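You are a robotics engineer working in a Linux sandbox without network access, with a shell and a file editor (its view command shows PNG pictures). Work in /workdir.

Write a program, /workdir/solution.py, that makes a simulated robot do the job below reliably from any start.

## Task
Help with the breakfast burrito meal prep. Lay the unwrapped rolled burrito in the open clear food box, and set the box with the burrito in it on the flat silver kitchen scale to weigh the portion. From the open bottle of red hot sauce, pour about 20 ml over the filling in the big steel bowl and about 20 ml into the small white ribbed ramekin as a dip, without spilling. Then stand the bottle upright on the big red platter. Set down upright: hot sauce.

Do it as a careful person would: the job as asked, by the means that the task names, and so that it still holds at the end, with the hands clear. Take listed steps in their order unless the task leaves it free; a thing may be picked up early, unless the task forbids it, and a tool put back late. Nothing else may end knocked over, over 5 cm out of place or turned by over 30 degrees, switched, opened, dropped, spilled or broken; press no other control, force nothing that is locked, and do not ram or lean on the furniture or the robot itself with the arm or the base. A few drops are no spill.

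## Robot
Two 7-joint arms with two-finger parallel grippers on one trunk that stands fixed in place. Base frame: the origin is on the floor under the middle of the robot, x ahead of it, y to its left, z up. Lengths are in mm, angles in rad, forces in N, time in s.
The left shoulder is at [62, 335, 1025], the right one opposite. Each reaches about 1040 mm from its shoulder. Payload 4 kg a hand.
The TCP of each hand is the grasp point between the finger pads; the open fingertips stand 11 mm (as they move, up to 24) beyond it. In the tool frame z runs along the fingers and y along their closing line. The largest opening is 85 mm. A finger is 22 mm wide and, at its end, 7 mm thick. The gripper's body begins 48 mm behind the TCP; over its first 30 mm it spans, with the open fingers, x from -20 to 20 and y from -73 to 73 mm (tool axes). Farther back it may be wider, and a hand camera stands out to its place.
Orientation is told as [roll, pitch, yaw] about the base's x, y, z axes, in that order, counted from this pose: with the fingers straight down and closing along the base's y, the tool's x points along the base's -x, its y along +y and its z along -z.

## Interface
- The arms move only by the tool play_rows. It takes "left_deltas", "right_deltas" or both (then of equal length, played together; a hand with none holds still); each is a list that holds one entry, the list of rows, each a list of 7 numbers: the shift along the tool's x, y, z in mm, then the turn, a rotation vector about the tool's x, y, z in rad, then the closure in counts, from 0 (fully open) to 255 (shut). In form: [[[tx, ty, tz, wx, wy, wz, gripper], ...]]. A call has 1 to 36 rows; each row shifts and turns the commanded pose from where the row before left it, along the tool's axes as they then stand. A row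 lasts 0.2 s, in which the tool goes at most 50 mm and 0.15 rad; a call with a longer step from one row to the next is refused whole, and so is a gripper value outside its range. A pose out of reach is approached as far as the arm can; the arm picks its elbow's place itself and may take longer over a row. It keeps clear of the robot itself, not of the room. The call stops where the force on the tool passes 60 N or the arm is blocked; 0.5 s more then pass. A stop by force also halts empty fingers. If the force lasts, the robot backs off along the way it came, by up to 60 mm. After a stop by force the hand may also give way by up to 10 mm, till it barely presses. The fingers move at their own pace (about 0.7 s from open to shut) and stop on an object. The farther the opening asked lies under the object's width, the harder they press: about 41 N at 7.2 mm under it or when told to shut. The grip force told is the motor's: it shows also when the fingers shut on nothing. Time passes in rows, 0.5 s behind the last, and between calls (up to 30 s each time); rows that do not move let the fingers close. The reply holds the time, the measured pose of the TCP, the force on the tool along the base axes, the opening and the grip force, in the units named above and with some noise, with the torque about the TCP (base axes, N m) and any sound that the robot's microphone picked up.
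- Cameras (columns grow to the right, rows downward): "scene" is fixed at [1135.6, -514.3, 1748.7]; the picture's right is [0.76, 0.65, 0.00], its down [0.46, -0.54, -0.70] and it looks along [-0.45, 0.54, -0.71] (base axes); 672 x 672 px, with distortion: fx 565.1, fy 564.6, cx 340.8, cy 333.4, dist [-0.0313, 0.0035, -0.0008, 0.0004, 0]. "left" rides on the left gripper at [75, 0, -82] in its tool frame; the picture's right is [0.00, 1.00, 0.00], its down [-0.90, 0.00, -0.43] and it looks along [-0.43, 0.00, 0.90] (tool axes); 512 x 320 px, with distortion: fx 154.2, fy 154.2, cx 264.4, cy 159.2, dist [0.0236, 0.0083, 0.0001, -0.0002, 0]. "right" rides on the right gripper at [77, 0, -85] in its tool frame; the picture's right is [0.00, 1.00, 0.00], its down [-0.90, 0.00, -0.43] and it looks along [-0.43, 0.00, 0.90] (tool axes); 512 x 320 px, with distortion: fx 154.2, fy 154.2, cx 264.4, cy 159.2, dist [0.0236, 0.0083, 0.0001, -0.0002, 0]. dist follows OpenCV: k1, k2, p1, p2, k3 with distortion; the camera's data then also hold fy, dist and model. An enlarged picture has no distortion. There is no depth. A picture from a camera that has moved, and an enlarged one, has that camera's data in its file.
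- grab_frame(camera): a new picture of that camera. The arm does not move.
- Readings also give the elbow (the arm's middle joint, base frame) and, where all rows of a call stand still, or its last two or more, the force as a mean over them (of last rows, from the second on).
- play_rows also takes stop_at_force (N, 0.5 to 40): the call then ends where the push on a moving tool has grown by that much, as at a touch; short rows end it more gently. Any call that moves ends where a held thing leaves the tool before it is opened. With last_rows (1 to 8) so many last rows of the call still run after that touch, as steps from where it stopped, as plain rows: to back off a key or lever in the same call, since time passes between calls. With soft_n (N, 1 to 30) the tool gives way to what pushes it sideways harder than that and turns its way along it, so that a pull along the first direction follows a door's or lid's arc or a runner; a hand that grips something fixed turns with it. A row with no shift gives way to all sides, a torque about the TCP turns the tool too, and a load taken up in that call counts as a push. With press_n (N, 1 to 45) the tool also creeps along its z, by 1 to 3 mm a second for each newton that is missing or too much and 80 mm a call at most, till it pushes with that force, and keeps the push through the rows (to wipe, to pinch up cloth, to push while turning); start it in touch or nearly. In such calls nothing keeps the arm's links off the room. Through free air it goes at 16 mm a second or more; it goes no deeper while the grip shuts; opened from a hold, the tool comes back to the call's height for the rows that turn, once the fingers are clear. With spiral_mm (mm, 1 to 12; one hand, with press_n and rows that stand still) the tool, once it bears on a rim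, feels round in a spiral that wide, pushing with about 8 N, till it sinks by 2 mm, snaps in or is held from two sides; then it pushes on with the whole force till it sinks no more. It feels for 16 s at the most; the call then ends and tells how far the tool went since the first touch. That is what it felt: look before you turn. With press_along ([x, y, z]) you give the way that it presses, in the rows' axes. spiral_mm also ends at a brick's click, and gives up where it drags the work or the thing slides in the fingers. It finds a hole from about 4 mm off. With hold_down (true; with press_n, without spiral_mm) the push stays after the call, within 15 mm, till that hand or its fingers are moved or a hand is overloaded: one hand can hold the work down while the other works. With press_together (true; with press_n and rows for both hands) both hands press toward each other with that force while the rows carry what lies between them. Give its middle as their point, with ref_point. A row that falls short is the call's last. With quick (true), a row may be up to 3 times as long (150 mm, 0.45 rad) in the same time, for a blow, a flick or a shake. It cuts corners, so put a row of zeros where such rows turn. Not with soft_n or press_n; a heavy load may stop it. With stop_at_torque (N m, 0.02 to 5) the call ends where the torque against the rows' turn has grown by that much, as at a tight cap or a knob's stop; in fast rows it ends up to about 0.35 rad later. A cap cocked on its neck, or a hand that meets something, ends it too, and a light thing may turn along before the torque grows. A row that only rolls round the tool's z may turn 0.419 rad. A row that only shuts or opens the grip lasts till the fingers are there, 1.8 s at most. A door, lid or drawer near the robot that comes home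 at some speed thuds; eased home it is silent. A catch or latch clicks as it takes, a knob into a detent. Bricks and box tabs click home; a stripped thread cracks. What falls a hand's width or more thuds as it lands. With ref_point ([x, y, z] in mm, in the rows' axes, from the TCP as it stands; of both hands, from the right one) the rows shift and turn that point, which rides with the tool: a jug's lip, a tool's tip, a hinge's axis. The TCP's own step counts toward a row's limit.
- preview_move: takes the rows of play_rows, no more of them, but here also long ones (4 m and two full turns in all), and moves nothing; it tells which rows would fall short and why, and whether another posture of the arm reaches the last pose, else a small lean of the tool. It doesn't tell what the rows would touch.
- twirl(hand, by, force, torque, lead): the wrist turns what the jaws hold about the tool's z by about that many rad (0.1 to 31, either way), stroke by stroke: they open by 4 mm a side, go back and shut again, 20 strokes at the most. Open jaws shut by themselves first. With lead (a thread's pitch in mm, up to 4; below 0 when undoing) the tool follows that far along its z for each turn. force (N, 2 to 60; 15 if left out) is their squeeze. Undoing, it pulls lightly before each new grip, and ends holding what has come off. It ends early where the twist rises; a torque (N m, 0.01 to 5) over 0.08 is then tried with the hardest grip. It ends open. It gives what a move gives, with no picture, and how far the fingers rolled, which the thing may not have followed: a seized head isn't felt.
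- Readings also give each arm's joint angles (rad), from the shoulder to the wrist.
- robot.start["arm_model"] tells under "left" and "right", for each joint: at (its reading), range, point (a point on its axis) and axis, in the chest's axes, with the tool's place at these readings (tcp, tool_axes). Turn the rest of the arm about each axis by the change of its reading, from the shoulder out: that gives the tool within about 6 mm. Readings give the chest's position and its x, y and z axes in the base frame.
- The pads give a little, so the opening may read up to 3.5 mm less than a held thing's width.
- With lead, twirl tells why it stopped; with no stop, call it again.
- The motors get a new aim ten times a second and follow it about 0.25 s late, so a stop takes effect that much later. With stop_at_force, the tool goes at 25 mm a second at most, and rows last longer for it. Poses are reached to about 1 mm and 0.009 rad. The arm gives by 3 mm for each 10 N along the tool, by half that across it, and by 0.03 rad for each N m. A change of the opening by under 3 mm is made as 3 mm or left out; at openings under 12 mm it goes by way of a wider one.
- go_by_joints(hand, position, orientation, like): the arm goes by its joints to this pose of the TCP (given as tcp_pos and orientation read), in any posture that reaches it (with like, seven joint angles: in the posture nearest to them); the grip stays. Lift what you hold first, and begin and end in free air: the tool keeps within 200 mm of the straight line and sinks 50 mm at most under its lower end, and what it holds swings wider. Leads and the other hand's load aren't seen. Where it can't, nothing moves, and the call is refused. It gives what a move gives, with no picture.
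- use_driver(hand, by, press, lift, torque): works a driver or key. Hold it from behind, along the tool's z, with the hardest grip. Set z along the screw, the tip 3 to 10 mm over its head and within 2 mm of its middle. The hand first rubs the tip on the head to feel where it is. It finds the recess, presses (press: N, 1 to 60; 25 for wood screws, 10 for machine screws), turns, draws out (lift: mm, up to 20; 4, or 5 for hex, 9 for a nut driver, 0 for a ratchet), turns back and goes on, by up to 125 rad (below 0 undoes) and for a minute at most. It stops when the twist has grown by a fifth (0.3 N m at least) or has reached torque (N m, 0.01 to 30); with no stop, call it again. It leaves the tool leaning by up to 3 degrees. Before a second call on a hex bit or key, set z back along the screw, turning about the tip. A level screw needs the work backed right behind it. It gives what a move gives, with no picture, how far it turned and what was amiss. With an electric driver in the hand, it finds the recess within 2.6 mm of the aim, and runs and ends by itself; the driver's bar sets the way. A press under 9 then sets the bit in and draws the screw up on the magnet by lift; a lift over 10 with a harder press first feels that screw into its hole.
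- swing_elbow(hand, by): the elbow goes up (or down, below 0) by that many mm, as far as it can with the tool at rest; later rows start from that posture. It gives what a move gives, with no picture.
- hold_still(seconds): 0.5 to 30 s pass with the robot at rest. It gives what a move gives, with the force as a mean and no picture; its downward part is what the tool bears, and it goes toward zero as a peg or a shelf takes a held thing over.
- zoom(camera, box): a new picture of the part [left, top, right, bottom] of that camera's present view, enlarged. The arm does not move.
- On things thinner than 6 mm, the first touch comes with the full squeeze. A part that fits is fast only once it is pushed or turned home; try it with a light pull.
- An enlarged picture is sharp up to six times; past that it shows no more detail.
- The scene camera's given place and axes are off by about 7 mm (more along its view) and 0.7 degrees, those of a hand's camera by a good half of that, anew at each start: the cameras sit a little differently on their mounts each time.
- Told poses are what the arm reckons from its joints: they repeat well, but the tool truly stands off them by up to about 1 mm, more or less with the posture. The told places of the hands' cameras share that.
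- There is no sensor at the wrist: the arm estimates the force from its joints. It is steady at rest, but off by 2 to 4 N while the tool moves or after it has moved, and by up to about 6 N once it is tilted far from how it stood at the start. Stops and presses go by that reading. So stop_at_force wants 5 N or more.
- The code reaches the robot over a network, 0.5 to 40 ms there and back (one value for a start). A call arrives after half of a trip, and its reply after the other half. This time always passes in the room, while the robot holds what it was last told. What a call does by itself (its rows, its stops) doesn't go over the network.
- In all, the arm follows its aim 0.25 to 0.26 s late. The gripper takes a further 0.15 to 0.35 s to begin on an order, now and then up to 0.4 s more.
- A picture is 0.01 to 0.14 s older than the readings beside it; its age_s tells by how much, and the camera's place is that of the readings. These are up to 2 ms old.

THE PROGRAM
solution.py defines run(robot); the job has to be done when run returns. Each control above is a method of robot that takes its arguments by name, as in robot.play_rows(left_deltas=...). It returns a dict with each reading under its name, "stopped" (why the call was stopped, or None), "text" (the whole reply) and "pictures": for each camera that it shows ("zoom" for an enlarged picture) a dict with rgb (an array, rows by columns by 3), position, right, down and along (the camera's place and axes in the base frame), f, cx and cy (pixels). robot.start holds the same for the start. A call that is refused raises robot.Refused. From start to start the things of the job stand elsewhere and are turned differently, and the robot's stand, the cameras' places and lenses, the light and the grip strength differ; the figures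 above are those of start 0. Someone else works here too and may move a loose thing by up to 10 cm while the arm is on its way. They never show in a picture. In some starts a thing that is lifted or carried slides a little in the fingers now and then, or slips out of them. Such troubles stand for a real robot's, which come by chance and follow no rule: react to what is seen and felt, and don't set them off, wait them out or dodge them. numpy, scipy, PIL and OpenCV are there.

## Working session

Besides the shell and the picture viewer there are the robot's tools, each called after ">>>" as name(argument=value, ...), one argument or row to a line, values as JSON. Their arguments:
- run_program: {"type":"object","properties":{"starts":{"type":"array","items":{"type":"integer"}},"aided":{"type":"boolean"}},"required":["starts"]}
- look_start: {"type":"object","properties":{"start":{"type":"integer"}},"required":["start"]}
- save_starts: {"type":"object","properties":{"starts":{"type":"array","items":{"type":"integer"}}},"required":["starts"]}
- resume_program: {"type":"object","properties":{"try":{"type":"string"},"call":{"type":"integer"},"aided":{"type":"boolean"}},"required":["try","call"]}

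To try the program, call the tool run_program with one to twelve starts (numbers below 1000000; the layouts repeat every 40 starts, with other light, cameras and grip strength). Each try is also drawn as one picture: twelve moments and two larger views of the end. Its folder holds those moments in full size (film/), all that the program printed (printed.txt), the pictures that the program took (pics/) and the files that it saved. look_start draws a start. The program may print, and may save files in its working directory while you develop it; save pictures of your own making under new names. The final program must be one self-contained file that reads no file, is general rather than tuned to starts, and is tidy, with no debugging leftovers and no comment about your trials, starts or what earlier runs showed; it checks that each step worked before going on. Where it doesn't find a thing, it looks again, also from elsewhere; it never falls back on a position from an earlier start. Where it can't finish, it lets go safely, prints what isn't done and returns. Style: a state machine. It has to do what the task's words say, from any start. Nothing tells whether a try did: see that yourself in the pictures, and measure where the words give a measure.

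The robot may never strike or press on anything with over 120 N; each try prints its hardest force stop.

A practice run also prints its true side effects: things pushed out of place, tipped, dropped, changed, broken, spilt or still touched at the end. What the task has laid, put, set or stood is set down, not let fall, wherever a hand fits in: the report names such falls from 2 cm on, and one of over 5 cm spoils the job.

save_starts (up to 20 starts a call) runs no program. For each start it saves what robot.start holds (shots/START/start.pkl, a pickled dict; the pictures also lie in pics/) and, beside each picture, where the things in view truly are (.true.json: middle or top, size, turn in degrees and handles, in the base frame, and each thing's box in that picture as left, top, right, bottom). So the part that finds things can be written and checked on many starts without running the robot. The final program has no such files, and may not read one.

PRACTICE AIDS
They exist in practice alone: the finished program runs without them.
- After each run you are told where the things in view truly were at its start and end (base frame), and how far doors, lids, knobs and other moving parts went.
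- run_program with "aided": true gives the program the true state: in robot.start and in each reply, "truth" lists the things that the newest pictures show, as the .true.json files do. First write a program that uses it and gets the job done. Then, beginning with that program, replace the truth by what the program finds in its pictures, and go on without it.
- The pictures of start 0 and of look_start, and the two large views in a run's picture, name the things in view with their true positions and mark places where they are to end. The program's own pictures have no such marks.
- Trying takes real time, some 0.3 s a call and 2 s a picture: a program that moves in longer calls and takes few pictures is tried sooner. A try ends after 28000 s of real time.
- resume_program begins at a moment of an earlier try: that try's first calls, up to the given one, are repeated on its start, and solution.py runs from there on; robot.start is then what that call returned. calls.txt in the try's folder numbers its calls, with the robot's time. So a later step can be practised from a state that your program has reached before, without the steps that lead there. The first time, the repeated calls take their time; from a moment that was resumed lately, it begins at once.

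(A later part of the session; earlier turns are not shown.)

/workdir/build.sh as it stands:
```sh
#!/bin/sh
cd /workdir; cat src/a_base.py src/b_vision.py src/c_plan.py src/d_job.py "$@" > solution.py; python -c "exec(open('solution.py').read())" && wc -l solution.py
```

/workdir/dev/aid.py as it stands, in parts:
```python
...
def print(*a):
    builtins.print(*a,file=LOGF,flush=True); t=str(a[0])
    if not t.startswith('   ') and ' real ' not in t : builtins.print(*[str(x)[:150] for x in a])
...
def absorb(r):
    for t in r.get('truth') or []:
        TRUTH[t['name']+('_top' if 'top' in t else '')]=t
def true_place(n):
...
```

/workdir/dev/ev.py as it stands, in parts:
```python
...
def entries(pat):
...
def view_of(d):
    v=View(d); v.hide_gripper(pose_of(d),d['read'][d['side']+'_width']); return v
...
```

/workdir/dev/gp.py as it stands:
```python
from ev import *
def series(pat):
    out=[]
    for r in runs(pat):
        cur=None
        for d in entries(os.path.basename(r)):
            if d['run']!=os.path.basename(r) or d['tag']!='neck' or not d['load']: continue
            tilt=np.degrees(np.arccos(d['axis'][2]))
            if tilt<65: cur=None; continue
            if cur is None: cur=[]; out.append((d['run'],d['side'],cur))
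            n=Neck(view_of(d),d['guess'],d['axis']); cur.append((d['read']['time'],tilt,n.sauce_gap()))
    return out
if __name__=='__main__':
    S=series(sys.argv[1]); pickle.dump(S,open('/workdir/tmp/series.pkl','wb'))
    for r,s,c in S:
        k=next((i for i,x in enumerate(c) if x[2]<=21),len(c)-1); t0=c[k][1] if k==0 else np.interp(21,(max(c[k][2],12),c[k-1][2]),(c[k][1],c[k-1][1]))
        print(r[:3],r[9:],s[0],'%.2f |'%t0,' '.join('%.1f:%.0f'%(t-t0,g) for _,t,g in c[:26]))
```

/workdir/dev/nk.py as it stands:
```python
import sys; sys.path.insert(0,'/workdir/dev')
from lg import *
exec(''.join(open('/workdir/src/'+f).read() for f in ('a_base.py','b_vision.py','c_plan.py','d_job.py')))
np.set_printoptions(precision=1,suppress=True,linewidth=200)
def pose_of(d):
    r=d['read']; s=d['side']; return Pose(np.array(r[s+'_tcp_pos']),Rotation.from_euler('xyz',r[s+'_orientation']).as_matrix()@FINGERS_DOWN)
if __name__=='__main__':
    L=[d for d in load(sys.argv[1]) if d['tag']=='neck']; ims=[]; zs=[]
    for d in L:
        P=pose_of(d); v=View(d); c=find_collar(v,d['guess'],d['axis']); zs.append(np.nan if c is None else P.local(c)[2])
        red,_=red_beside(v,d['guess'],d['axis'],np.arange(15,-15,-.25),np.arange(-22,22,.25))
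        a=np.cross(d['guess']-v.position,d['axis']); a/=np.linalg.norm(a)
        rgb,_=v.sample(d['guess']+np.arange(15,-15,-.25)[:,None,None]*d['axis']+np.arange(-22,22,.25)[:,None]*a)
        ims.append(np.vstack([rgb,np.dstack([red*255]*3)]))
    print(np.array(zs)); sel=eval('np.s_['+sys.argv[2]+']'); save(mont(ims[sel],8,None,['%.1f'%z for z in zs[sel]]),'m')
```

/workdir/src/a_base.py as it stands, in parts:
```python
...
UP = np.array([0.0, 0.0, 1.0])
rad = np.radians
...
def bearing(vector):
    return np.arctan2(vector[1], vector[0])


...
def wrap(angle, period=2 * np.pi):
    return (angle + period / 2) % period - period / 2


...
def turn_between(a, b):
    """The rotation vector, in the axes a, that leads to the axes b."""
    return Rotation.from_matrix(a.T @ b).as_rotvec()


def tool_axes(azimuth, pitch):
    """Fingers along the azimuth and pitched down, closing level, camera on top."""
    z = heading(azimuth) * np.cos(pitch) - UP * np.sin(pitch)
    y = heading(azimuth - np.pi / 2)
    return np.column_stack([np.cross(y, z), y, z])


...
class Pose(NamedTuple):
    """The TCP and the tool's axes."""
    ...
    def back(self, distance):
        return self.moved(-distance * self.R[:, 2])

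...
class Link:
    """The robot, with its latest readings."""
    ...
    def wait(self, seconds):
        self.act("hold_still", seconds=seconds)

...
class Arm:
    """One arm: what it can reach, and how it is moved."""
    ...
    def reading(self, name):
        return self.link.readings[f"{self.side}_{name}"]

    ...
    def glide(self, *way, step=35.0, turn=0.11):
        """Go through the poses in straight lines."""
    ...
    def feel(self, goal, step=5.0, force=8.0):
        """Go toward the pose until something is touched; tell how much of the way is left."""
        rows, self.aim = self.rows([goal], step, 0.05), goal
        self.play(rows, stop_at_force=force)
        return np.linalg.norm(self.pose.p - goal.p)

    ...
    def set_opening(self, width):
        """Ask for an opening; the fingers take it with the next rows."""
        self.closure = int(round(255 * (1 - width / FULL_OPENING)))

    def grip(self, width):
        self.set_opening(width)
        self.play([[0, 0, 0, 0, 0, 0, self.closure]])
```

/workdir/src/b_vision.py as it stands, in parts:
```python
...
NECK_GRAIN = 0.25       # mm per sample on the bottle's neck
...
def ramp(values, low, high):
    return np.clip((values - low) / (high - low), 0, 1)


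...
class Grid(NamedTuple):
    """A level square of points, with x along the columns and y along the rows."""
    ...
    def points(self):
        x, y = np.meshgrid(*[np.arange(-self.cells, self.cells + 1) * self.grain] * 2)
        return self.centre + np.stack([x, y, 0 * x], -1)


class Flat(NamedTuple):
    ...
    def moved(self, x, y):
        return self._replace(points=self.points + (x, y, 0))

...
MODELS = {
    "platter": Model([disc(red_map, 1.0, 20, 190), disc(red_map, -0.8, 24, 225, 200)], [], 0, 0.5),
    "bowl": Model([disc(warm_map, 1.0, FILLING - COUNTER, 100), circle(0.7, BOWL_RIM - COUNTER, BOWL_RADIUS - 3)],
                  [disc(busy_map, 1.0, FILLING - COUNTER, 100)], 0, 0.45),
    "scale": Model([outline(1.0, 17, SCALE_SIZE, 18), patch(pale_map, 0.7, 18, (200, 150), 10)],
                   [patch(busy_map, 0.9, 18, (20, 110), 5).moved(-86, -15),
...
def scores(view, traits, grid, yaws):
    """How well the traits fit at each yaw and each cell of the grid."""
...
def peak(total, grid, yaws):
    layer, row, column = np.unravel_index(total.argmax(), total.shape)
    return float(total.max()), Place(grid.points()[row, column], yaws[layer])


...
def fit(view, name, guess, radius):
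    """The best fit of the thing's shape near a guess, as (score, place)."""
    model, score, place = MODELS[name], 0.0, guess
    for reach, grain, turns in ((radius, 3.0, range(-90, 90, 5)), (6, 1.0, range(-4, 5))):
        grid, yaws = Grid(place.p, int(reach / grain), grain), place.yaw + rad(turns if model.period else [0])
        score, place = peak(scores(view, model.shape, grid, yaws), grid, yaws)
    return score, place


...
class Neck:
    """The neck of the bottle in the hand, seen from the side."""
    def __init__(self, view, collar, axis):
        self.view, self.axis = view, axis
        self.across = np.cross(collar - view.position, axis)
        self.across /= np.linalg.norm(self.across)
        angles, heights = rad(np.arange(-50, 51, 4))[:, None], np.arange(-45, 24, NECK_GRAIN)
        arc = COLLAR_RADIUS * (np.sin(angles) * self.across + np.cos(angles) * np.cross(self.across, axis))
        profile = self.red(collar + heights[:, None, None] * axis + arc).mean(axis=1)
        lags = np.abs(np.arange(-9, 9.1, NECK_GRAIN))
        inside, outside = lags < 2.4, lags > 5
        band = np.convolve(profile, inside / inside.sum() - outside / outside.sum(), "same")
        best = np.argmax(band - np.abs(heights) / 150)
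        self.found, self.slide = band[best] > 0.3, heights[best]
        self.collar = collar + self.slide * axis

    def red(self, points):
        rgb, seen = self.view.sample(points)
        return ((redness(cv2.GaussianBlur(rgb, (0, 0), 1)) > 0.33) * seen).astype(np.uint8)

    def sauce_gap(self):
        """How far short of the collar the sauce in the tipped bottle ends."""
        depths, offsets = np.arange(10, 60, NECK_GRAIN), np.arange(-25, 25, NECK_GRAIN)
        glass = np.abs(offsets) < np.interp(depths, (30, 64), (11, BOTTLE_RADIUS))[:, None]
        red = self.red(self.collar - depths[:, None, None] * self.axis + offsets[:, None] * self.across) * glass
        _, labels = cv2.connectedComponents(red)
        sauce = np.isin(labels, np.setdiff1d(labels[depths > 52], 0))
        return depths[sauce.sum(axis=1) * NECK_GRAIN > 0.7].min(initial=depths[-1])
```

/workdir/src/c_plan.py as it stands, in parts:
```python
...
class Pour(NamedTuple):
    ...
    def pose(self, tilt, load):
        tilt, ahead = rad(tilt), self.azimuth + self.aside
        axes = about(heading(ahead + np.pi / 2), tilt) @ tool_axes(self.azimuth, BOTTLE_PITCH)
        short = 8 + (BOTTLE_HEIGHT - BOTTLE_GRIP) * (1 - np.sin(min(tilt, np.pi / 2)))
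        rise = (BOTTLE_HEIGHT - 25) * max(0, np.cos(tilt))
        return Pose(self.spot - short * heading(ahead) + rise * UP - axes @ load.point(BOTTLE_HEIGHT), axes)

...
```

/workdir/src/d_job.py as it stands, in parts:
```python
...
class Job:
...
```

View /workdir/tmp/m.png

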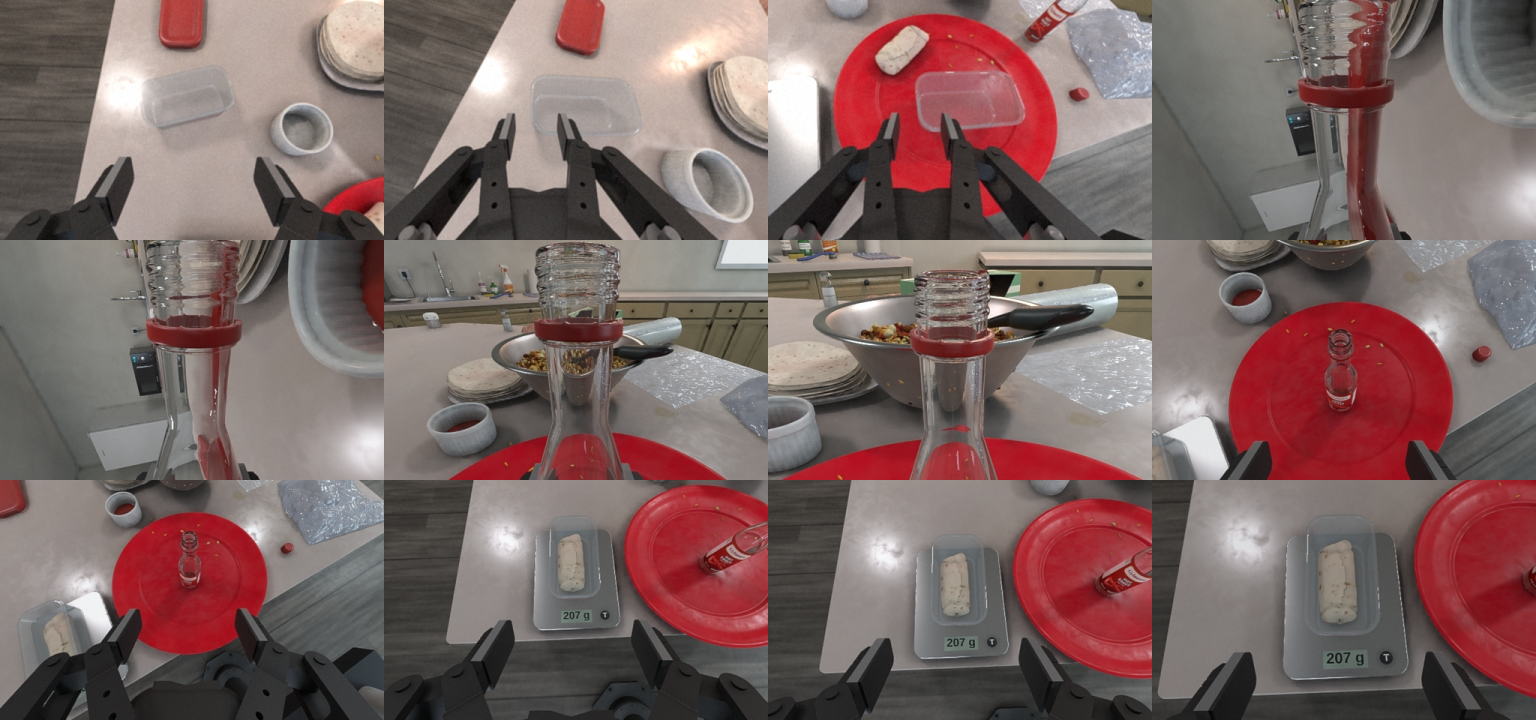

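View /workdir/runs/016_start0/film.png

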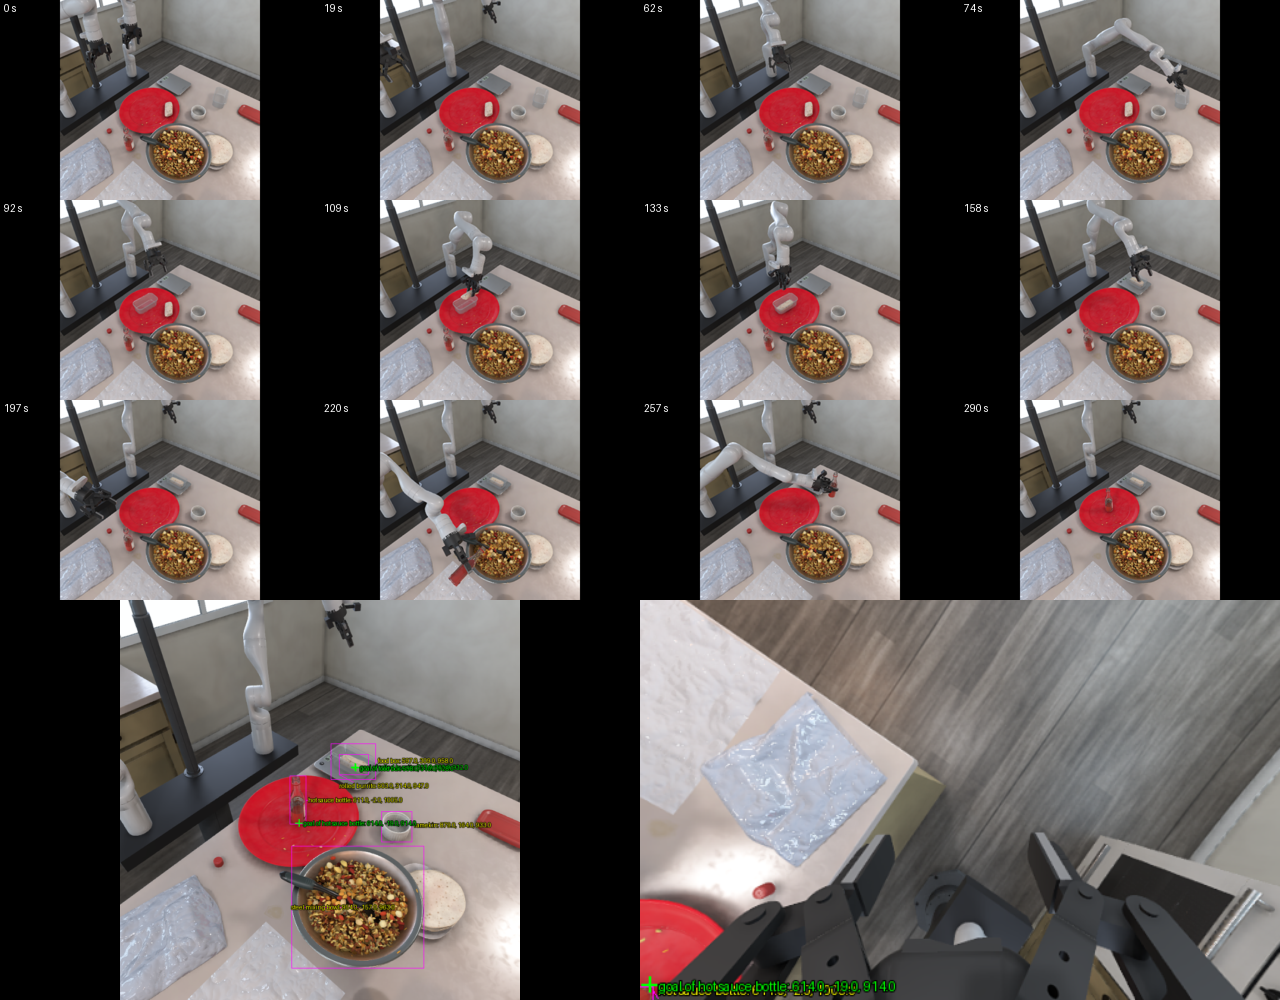

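```bash
cd /workdir && cat > dev/e2.py <<'E'

def run(robot):
    absorb(robot.start); JOB[0]=j=Job.__new__(Job); j.link=link=Link(robot); j.arm=arm=Arm(link,'right')
    absorb(robot.grab_frame(camera='right'))
    b=true_place('burrito'); box=true_place('box')
    # burrito: force against opening
    arm.set_opening(72); az=bearing(arm.aim.R[:,2])
    g=min((Pose(b.p+UP*33,tool_axes(b.yaw+w,rad(72))) for w in (0,np.pi)),key=lambda p:abs(wrap(bearing(p.R[:,2])-az)))
    arm.glide(g.back(45)); arm.feel(g)
    for w in (47.6,44.4,41.2,38,41.2,44.4,47.6):
        arm.grip(w); a=arm.reading('width'),arm.reading('gripper_force'); link.wait(1); print('burrito',w,a,arm.reading('width'),arm.reading('gripper_force'))
    arm.grip(60); arm.glide(g.moved(UP*90))
    for pitch in (72,58):
        p=min((Pose(box.p,tool_axes(box.yaw+w,rad(pitch))) for w in (0,np.pi)),key=lambda p:np.linalg.norm(turn_between(p.R,arm.aim.R)))
        arm.set_opening(36); arm.glide(p.moved(UP*125))
        for h in (59,55,51,47,43):
            arm.glide(p.moved(UP*h)); arm.grip(75); link.wait(.5)
            print('box pitch',pitch,'h %.1f'%(arm.pose.p[2]-914),'w',arm.reading('width'),arm.reading('gripper_force')); arm.grip(36)
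        arm.glide(p.moved(UP*125))
E
./build.sh dev/aid.py dev/e2.py
```

```text
1532 solution.py
```

>>> resume_program(
  try="016_start2",
  call=38,
  aided=true,
)

```text
start 2: the program ran to its end; ended at 211 s after 63 calls; force stops 0; side effects: none; picture: runs/017_start2/film.png
truly, at the start (base frame, mm): rolled burrito middle [593.0, -420.0, 932.0]; food box top [844.0, -284.0, 914.0], turned -28.0 degrees; food box middle [844.0, -284.0, 940.0], turned -28.0 degrees; kitchen scale pan top [677.0, -168.0, 928.0], turned -135.0 degrees; hot sauce bottle middle [296.0, -597.0, 1001.0], turned 174.0 degrees; steel mixing bowl middle [599.0, -750.0, 963.0], turned 135.0 degrees; ramekin middle [880.0, -528.0, 933.0], turned -48.0 degrees; red platter top [456.0, -412.0, 914.0], turned 135.0 degrees; red platter middle [470.0, -398.0, 922.0], turned 135.0 degrees; lid middle [226.0, -552.0, 919.0], turned 135.0 degrees; kitchen scale tare button middle [565.0, -134.0, 929.0], slid to -0.0 (shut 0.0, open 2.0)
truly, at the end (base frame, mm): rolled burrito middle [592.0, -420.0, 932.0]; food box top [441.0, -423.0, 918.0], turned -31.0 degrees; food box middle [441.0, -423.0, 944.0], turned -31.0 degrees; kitchen scale pan top [677.0, -168.0, 928.0], turned -135.0 degrees; hot sauce bottle middle [296.0, -597.0, 1001.0], turned 174.0 degrees; steel mixing bowl middle [599.0, -750.0, 963.0], turned 135.0 degrees; ramekin middle [880.0, -528.0, 933.0], turned -48.0 degrees; red platter top [456.0, -412.0, 914.0], turned 135.0 degrees; red platter middle [470.0, -398.0, 922.0], turned 135.0 degrees; lid middle [226.0, -552.0, 919.0], turned 135.0 degrees; serving spoon middle [560.0, -735.0, 1002.0], turned -21.0 degrees; kitchen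 scale tare button middle [565.0, -134.0, 929.0], slid to -0.0 (shut 0.0, open 2.0); kitchen scale middle [665.0, -156.0, 919.0], turned -135.0 degrees; wrapped burrito middle [201.0, -747.0, 924.0]; wrapped burrito middle [175.0, -756.0, 953.0]
truly, parts that move: kitchen scale tare button slides from 0 (shut) to 2 (open) mm: -0 at the start, -0 to -0 on the way, -0 at the end; island right drawer slides from 0 (shut) to 360 (open) mm: 0 at the start, 0 to 0 on the way, 0 at the end
burrito 47.6 (48.3, 0.3) 48.3 0.0
burrito 44.4 (44.8, 1.0) 44.8 1.2
burrito 41.2 (41.9, 2.4) 41.9 2.7
burrito 38 (39.7, 4.2) 39.7 4.2
burrito 41.2 (41.9, 2.5) 41.9 2.5
burrito 44.4 (45.1, 1.1) 45.1 0.1
burrito 47.6 (48.3, 0.4) 48.3 0.2
box pitch 72 h 58.6 w 78.4 0.0
box pitch 72 h 54.3 w 73.6 0.1
box pitch 72 h 50.2 w 49.3 0.0
box pitch 72 h 46.4 w 47.7 0.0
box pitch 72 h 46.4 w 47.7 0.0
box pitch 58 h 59.4 w 79.2 0.1
box pitch 58 h 54.1 w 49.9 0.0
box pitch 58 h 50.3 w 48.0 0.0
box pitch 58 h 49.5 w 47.7 0.0
box pitch 58 h 49.4 w 47.7 0.1
```

```bash
cd /workdir && python - <<'E'
import re
def sub(f,a,b,n=1):
    s=open(f).read(); assert s.count(a)>=1,(f,a); assert n!=1 or s.count(a)==1,(f,a,s.count(a)); open(f,'w').write(s.replace(a,b))
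V,P,J,B='src/b_vision.py','src/c_plan.py','src/d_job.py','src/a_base.py'
sub(V,'''    """The best fit of the thing's shape near a guess, as (score, place)."""
    model, score, place = MODELS[name], 0.0, guess
    for reach, grain, turns in ((radius, 3.0, range(-90, 90, 5)), (6, 1.0, range(-4, 5))):
        grid, yaws = Grid(place.p, int(reach / grain), grain), place.yaw + rad(turns if model.period else [0])
        score, place = peak(scores(view, model.shape, grid, yaws), grid, yaws)
    return score, place
''','''    """The best fit of the thing's shape near a guess, as (score, place); in doubt, the nearer one."""
    model, score, place = MODELS[name], 0.0, guess
    for reach, grain, turns in ((radius, 3.0, range(-90, 90, 5)), (6, 1.0, range(-4, 5))):
        grid, turns = Grid(place.p, int(reach / grain), grain), np.array(turns if model.period else [0])
        far = ramp(np.linalg.norm(grid.points() - place.p, axis=-1), 9, 24) + ramp(np.abs(turns), 8, 20)[:, None, None]
        yaws = place.yaw + rad(turns)
        score, place = peak(scores(view, model.shape, grid, yaws) * (1 - far / 7), grid, yaws)
    return score, place
''')
sub(V,'''        self.across /= np.linalg.norm(self.across)
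''','''        self.across /= -np.copysign(np.linalg.norm(self.across), self.across[2])     # downward
''')
sub(V,'''np.cos(angles) * np.cross(self.across, axis))
''','''np.cos(angles) * facing)
''')
sub(V,'''        angles, heights = rad(np.arange(-50, 51, 4))''','''        facing = np.cross(self.across, axis)
        facing *= np.sign(facing @ (view.position - collar))
        angles, heights = rad(np.arange(-50, 51, 4))''')
sub(V,'''        """How far short of the collar the sauce in the tipped bottle ends."""
        depths, offsets = np.arange(10, 60, NECK_GRAIN), np.arange(-25, 25, NECK_GRAIN)
        glass = np.abs(offsets) <''','''        """How far short of the collar the sauce along the lower side of the tipped bottle ends."""
        depths, offsets = np.arange(10, 60, NECK_GRAIN), np.arange(LOW0, 25, NECK_GRAIN)
        glass = offsets <''')
E
cd dev; for lo in -1 1; do echo "LOW0=$lo"; sed -i "s/^NECK_GRAIN = 0.25 .*/&/" ../src/b_vision.py; python - <<E
import nk; nk.LOW0=$lo
from gp import *
S=series('014,016')
for r,s,c in S:
    k=next((i for i,x in enumerate(c) if x[2]<=21),len(c)-1); t0=c[k][1] if k==0 else np.interp(21,(max(c[k][2],12),c[k-1][2]),(c[k][1],c[k-1][1]))
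    if len(c)>15: c=c[:-8:5]+c[-8:]
    print(r[:3],r[9:],s[0],'%.2f |'%t0,' '.join('%.1f:%.0f'%(t-t0,g) for _,t,g in c))
E
done
```

```text
LOW0=-1
014 4 l 88.22 | -16.4:57 -12.1:51 -8.5:45 -6.4:44 -4.6:42 -3.1:39 -2.4:36 -1.8:34 -1.4:33 -0.8:30 -0.4:26 0.1:20 3.9:10 0.2:39
014 4 l 91.60 | -19.7:54 -15.5:52 -11.8:43 -10.3:42 -8.4:42 -7.0:42 -6.1:42 -4.2:41 -3.2:41 -2.3:38 -0.8:36 -0.4:30 0.0:21 3.7:10 -0.0:40
016 0 r 88.61 | -16.7:54 -12.9:51 -8.8:46 -5.6:43 -3.7:39 -2.3:35 -1.1:34 -0.6:30 -0.3:24 0.5:15
016 0 r 88.97 | -17.0:56 -13.0:51 -8.7:46 -5.6:44 -2.9:38 -1.8:35 -1.0:32 -0.5:30 0.0:21 0.5:10
016 1 l 87.84 | -16.1:51 -12.0:46 -8.6:43 -6.3:42 -4.4:39 -3.1:36 -2.0:34 -1.2:30 -0.8:29 -0.8:28 -0.2:24 0.3:16
016 1 l 87.62 | -15.4:28 -13.4:28 -10.9:28 -8.7:27 -6.7:26 -4.2:24 -2.5:25 -2.1:24 -1.6:25 -1.1:24 -0.7:24 0.0:23 -0.1:22 0.4:18
016 3 l 88.97 | -17.0:56 -12.9:48 -9.2:44 -6.6:43 -4.4:40 -2.6:37 -1.6:34 -1.1:30 -0.7:28 -0.1:24 0.3:15
016 3 l 88.79 | -16.8:50 -14.5:40 -12.2:36 -10.4:28 -7.6:28 -5.3:28 -3.1:28 -2.7:28 -2.7:28 -2.1:27 -1.6:28 -1.2:27 -0.5:23 -0.1:24 0.4:14
016 5 l 86.98 | -14.9:50 -11.2:46 -7.9:43 -5.9:41 -3.9:38 -2.7:35 -1.9:34 -1.3:32 -0.8:30 -0.5:28 0.2:18
016 5 l 85.77 | -13.7:51 -10.1:48 -6.2:44 -3.8:40 -2.0:37 -1.0:34 -0.2:32 0.2:10
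016 7 l 88.59 | -17.0:54 -13.0:50 -8.9:44 -6.0:42 -4.2:40 -2.6:36 -1.6:33 -1.1:32 -0.3:27 0.1:18
016 7 l 88.44 | -16.9:54 -14.6:51 -12.2:49 -9.9:46 -8.0:43 -5.4:42 -3.1:28 -3.1:28 -2.7:28 -1.8:27 -1.4:27 -0.8:28 -0.8:27 -0.4:24 0.2:20
016 8 l 87.03 | -15.4:52 -11.3:45 -8.5:47 -4.9:40 -3.5:36 -2.4:35 -1.5:33 -0.9:31 -0.4:25 0.2:19
016 8 l 87.25 | -15.6:52 -13.6:51 -10.9:43 -8.8:42 -6.7:40 -4.0:29 -2.9:29 -2.4:29 -2.4:29 -1.6:30 -1.3:29 -0.6:28 -0.0:24 0.1:10
016 9 l 88.72 | -16.7:56 -12.5:51 -8.5:45 -5.9:42 -3.6:39 -2.5:37 -1.1:32 -0.9:30 -0.2:23 0.5:14
016 9 l 88.49 | -16.3:54 -12.4:52 -8.6:46 -4.9:41 -3.5:40 -2.1:35 -0.9:32 -0.2:30 -0.3:27 0.4:10
LOW0=1
014 4 l 88.22 | -16.4:57 -12.1:51 -8.5:45 -6.4:44 -4.6:42 -3.1:39 -2.4:36 -1.8:34 -1.4:33 -0.8:30 -0.4:26 0.1:20 3.9:10 0.2:39
014 4 l 91.60 | -19.7:60 -15.5:55 -11.8:52 -10.3:43 -8.4:42 -7.0:42 -6.1:42 -4.2:41 -3.2:41 -2.3:38 -0.8:36 -0.4:30 0.0:21 3.7:10 -0.0:40
016 0 r 88.61 | -16.7:54 -12.9:51 -8.8:46 -5.6:43 -3.7:39 -2.3:35 -1.1:34 -0.6:30 -0.3:24 0.5:15
016 0 r 88.97 | -17.0:56 -13.0:51 -8.7:46 -5.6:44 -2.9:38 -1.8:35 -1.0:32 -0.5:30 0.0:21 0.5:10
016 1 l 87.84 | -16.1:51 -12.0:46 -8.6:43 -6.3:42 -4.4:39 -3.1:36 -2.0:34 -1.2:30 -0.8:29 -0.8:28 -0.2:24 0.3:16
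016 1 l 87.62 | -15.4:50 -13.4:48 -10.9:46 -8.7:40 -6.7:38 -4.2:28 -2.5:35 -2.1:28 -1.6:29 -1.1:28 -0.7:28 0.0:26 -0.1:22 0.4:18
016 3 l 88.97 | -17.0:56 -12.9:48 -9.2:44 -6.6:43 -4.4:40 -2.6:37 -1.6:34 -1.1:30 -0.7:28 -0.1:24 0.3:15
016 3 l 88.79 | -16.8:53 -14.5:51 -12.2:49 -10.4:46 -7.6:45 -5.3:40 -3.1:29 -2.7:28 -2.7:28 -2.1:28 -1.6:28 -1.2:28 -0.5:23 -0.1:24 0.4:14
016 5 l 86.98 | -14.9:50 -11.2:46 -7.9:43 -5.9:41 -3.9:38 -2.7:35 -1.9:34 -1.3:32 -0.8:30 -0.5:28 0.2:18
016 5 l 85.77 | -13.7:51 -10.1:48 -6.2:44 -3.8:40 -2.0:37 -1.0:34 -0.2:32 0.2:10
016 7 l 88.59 | -17.0:54 -13.0:50 -8.9:44 -6.0:42 -4.2:40 -2.6:36 -1.6:33 -1.1:32 -0.3:27 0.1:18
016 7 l 88.44 | -16.9:54 -14.6:51 -12.2:49 -9.9:46 -8.0:43 -5.4:42 -3.1:37 -3.1:37 -2.7:36 -1.8:34 -1.4:33 -0.8:31 -0.8:29 -0.4:24 0.2:20
016 8 l 87.03 | -15.4:52 -11.3:45 -8.5:47 -4.9:40 -3.5:36 -2.4:35 -1.5:33 -0.9:31 -0.4:25 0.2:19
016 8 l 87.25 | -15.6:52 -13.6:51 -10.9:46 -8.8:44 -6.7:43 -4.0:39 -2.9:36 -2.4:35 -2.4:35 -1.6:33 -1.3:30 -0.6:28 -0.0:24 0.1:10
016 9 l 88.72 | -16.7:56 -12.5:51 -8.5:45 -5.9:42 -3.6:39 -2.5:37 -1.1:32 -0.9:30 -0.2:23 0.5:14
016 9 l 88.77 | -16.6:54 -12.7:52 -8.9:46 -5.2:41 -3.8:40 -2.4:35 -1.2:32 -0.5:30 -0.6:27 0.1:20
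```

```bash
cd /workdir/dev; python - <<E
import nk; nk.LOW0=0
from ev import *
o={}
for d in entries('014,016'):
    if d['tag']!='neck' or not d['load'] or np.degrees(np.arccos(d['axis'][2]))<65: continue
    n=Neck(view_of(d),d['guess'],d['axis']); off=np.arange(-20,20,.25)
    facing=np.cross(n.across,n.axis); facing*=np.sign(facing@(n.view.position-n.collar))
    r=n.red(n.collar+np.arange(-4,4,.25)[:,None,None]*n.axis+off[:,None]*n.across).max(0)
    o.setdefault((d['run'],d['side']),[]).append((off[r>0].min(),off[r>0].max()))
for k,v in o.items(): print(k,np.median(v,0),np.median(v,0).mean())
E
```

```text
('014_start4', 'left') [-11.8  15.2] 1.75
('016_start0', 'right') [-15.4  13.4] -1.0
('016_start1', 'left') [-15.2  11.8] -1.75
('016_start3', 'left') [-13.8  13.5] -0.125
('016_start5', 'left') [-13.2  14.8] 0.75
('016_start7', 'left') [-15.5  12. ] -1.75
('016_start8', 'left') [-14.5  13.2] -0.625
('016_start9', 'left') [-15.   12.5] -1.25
```

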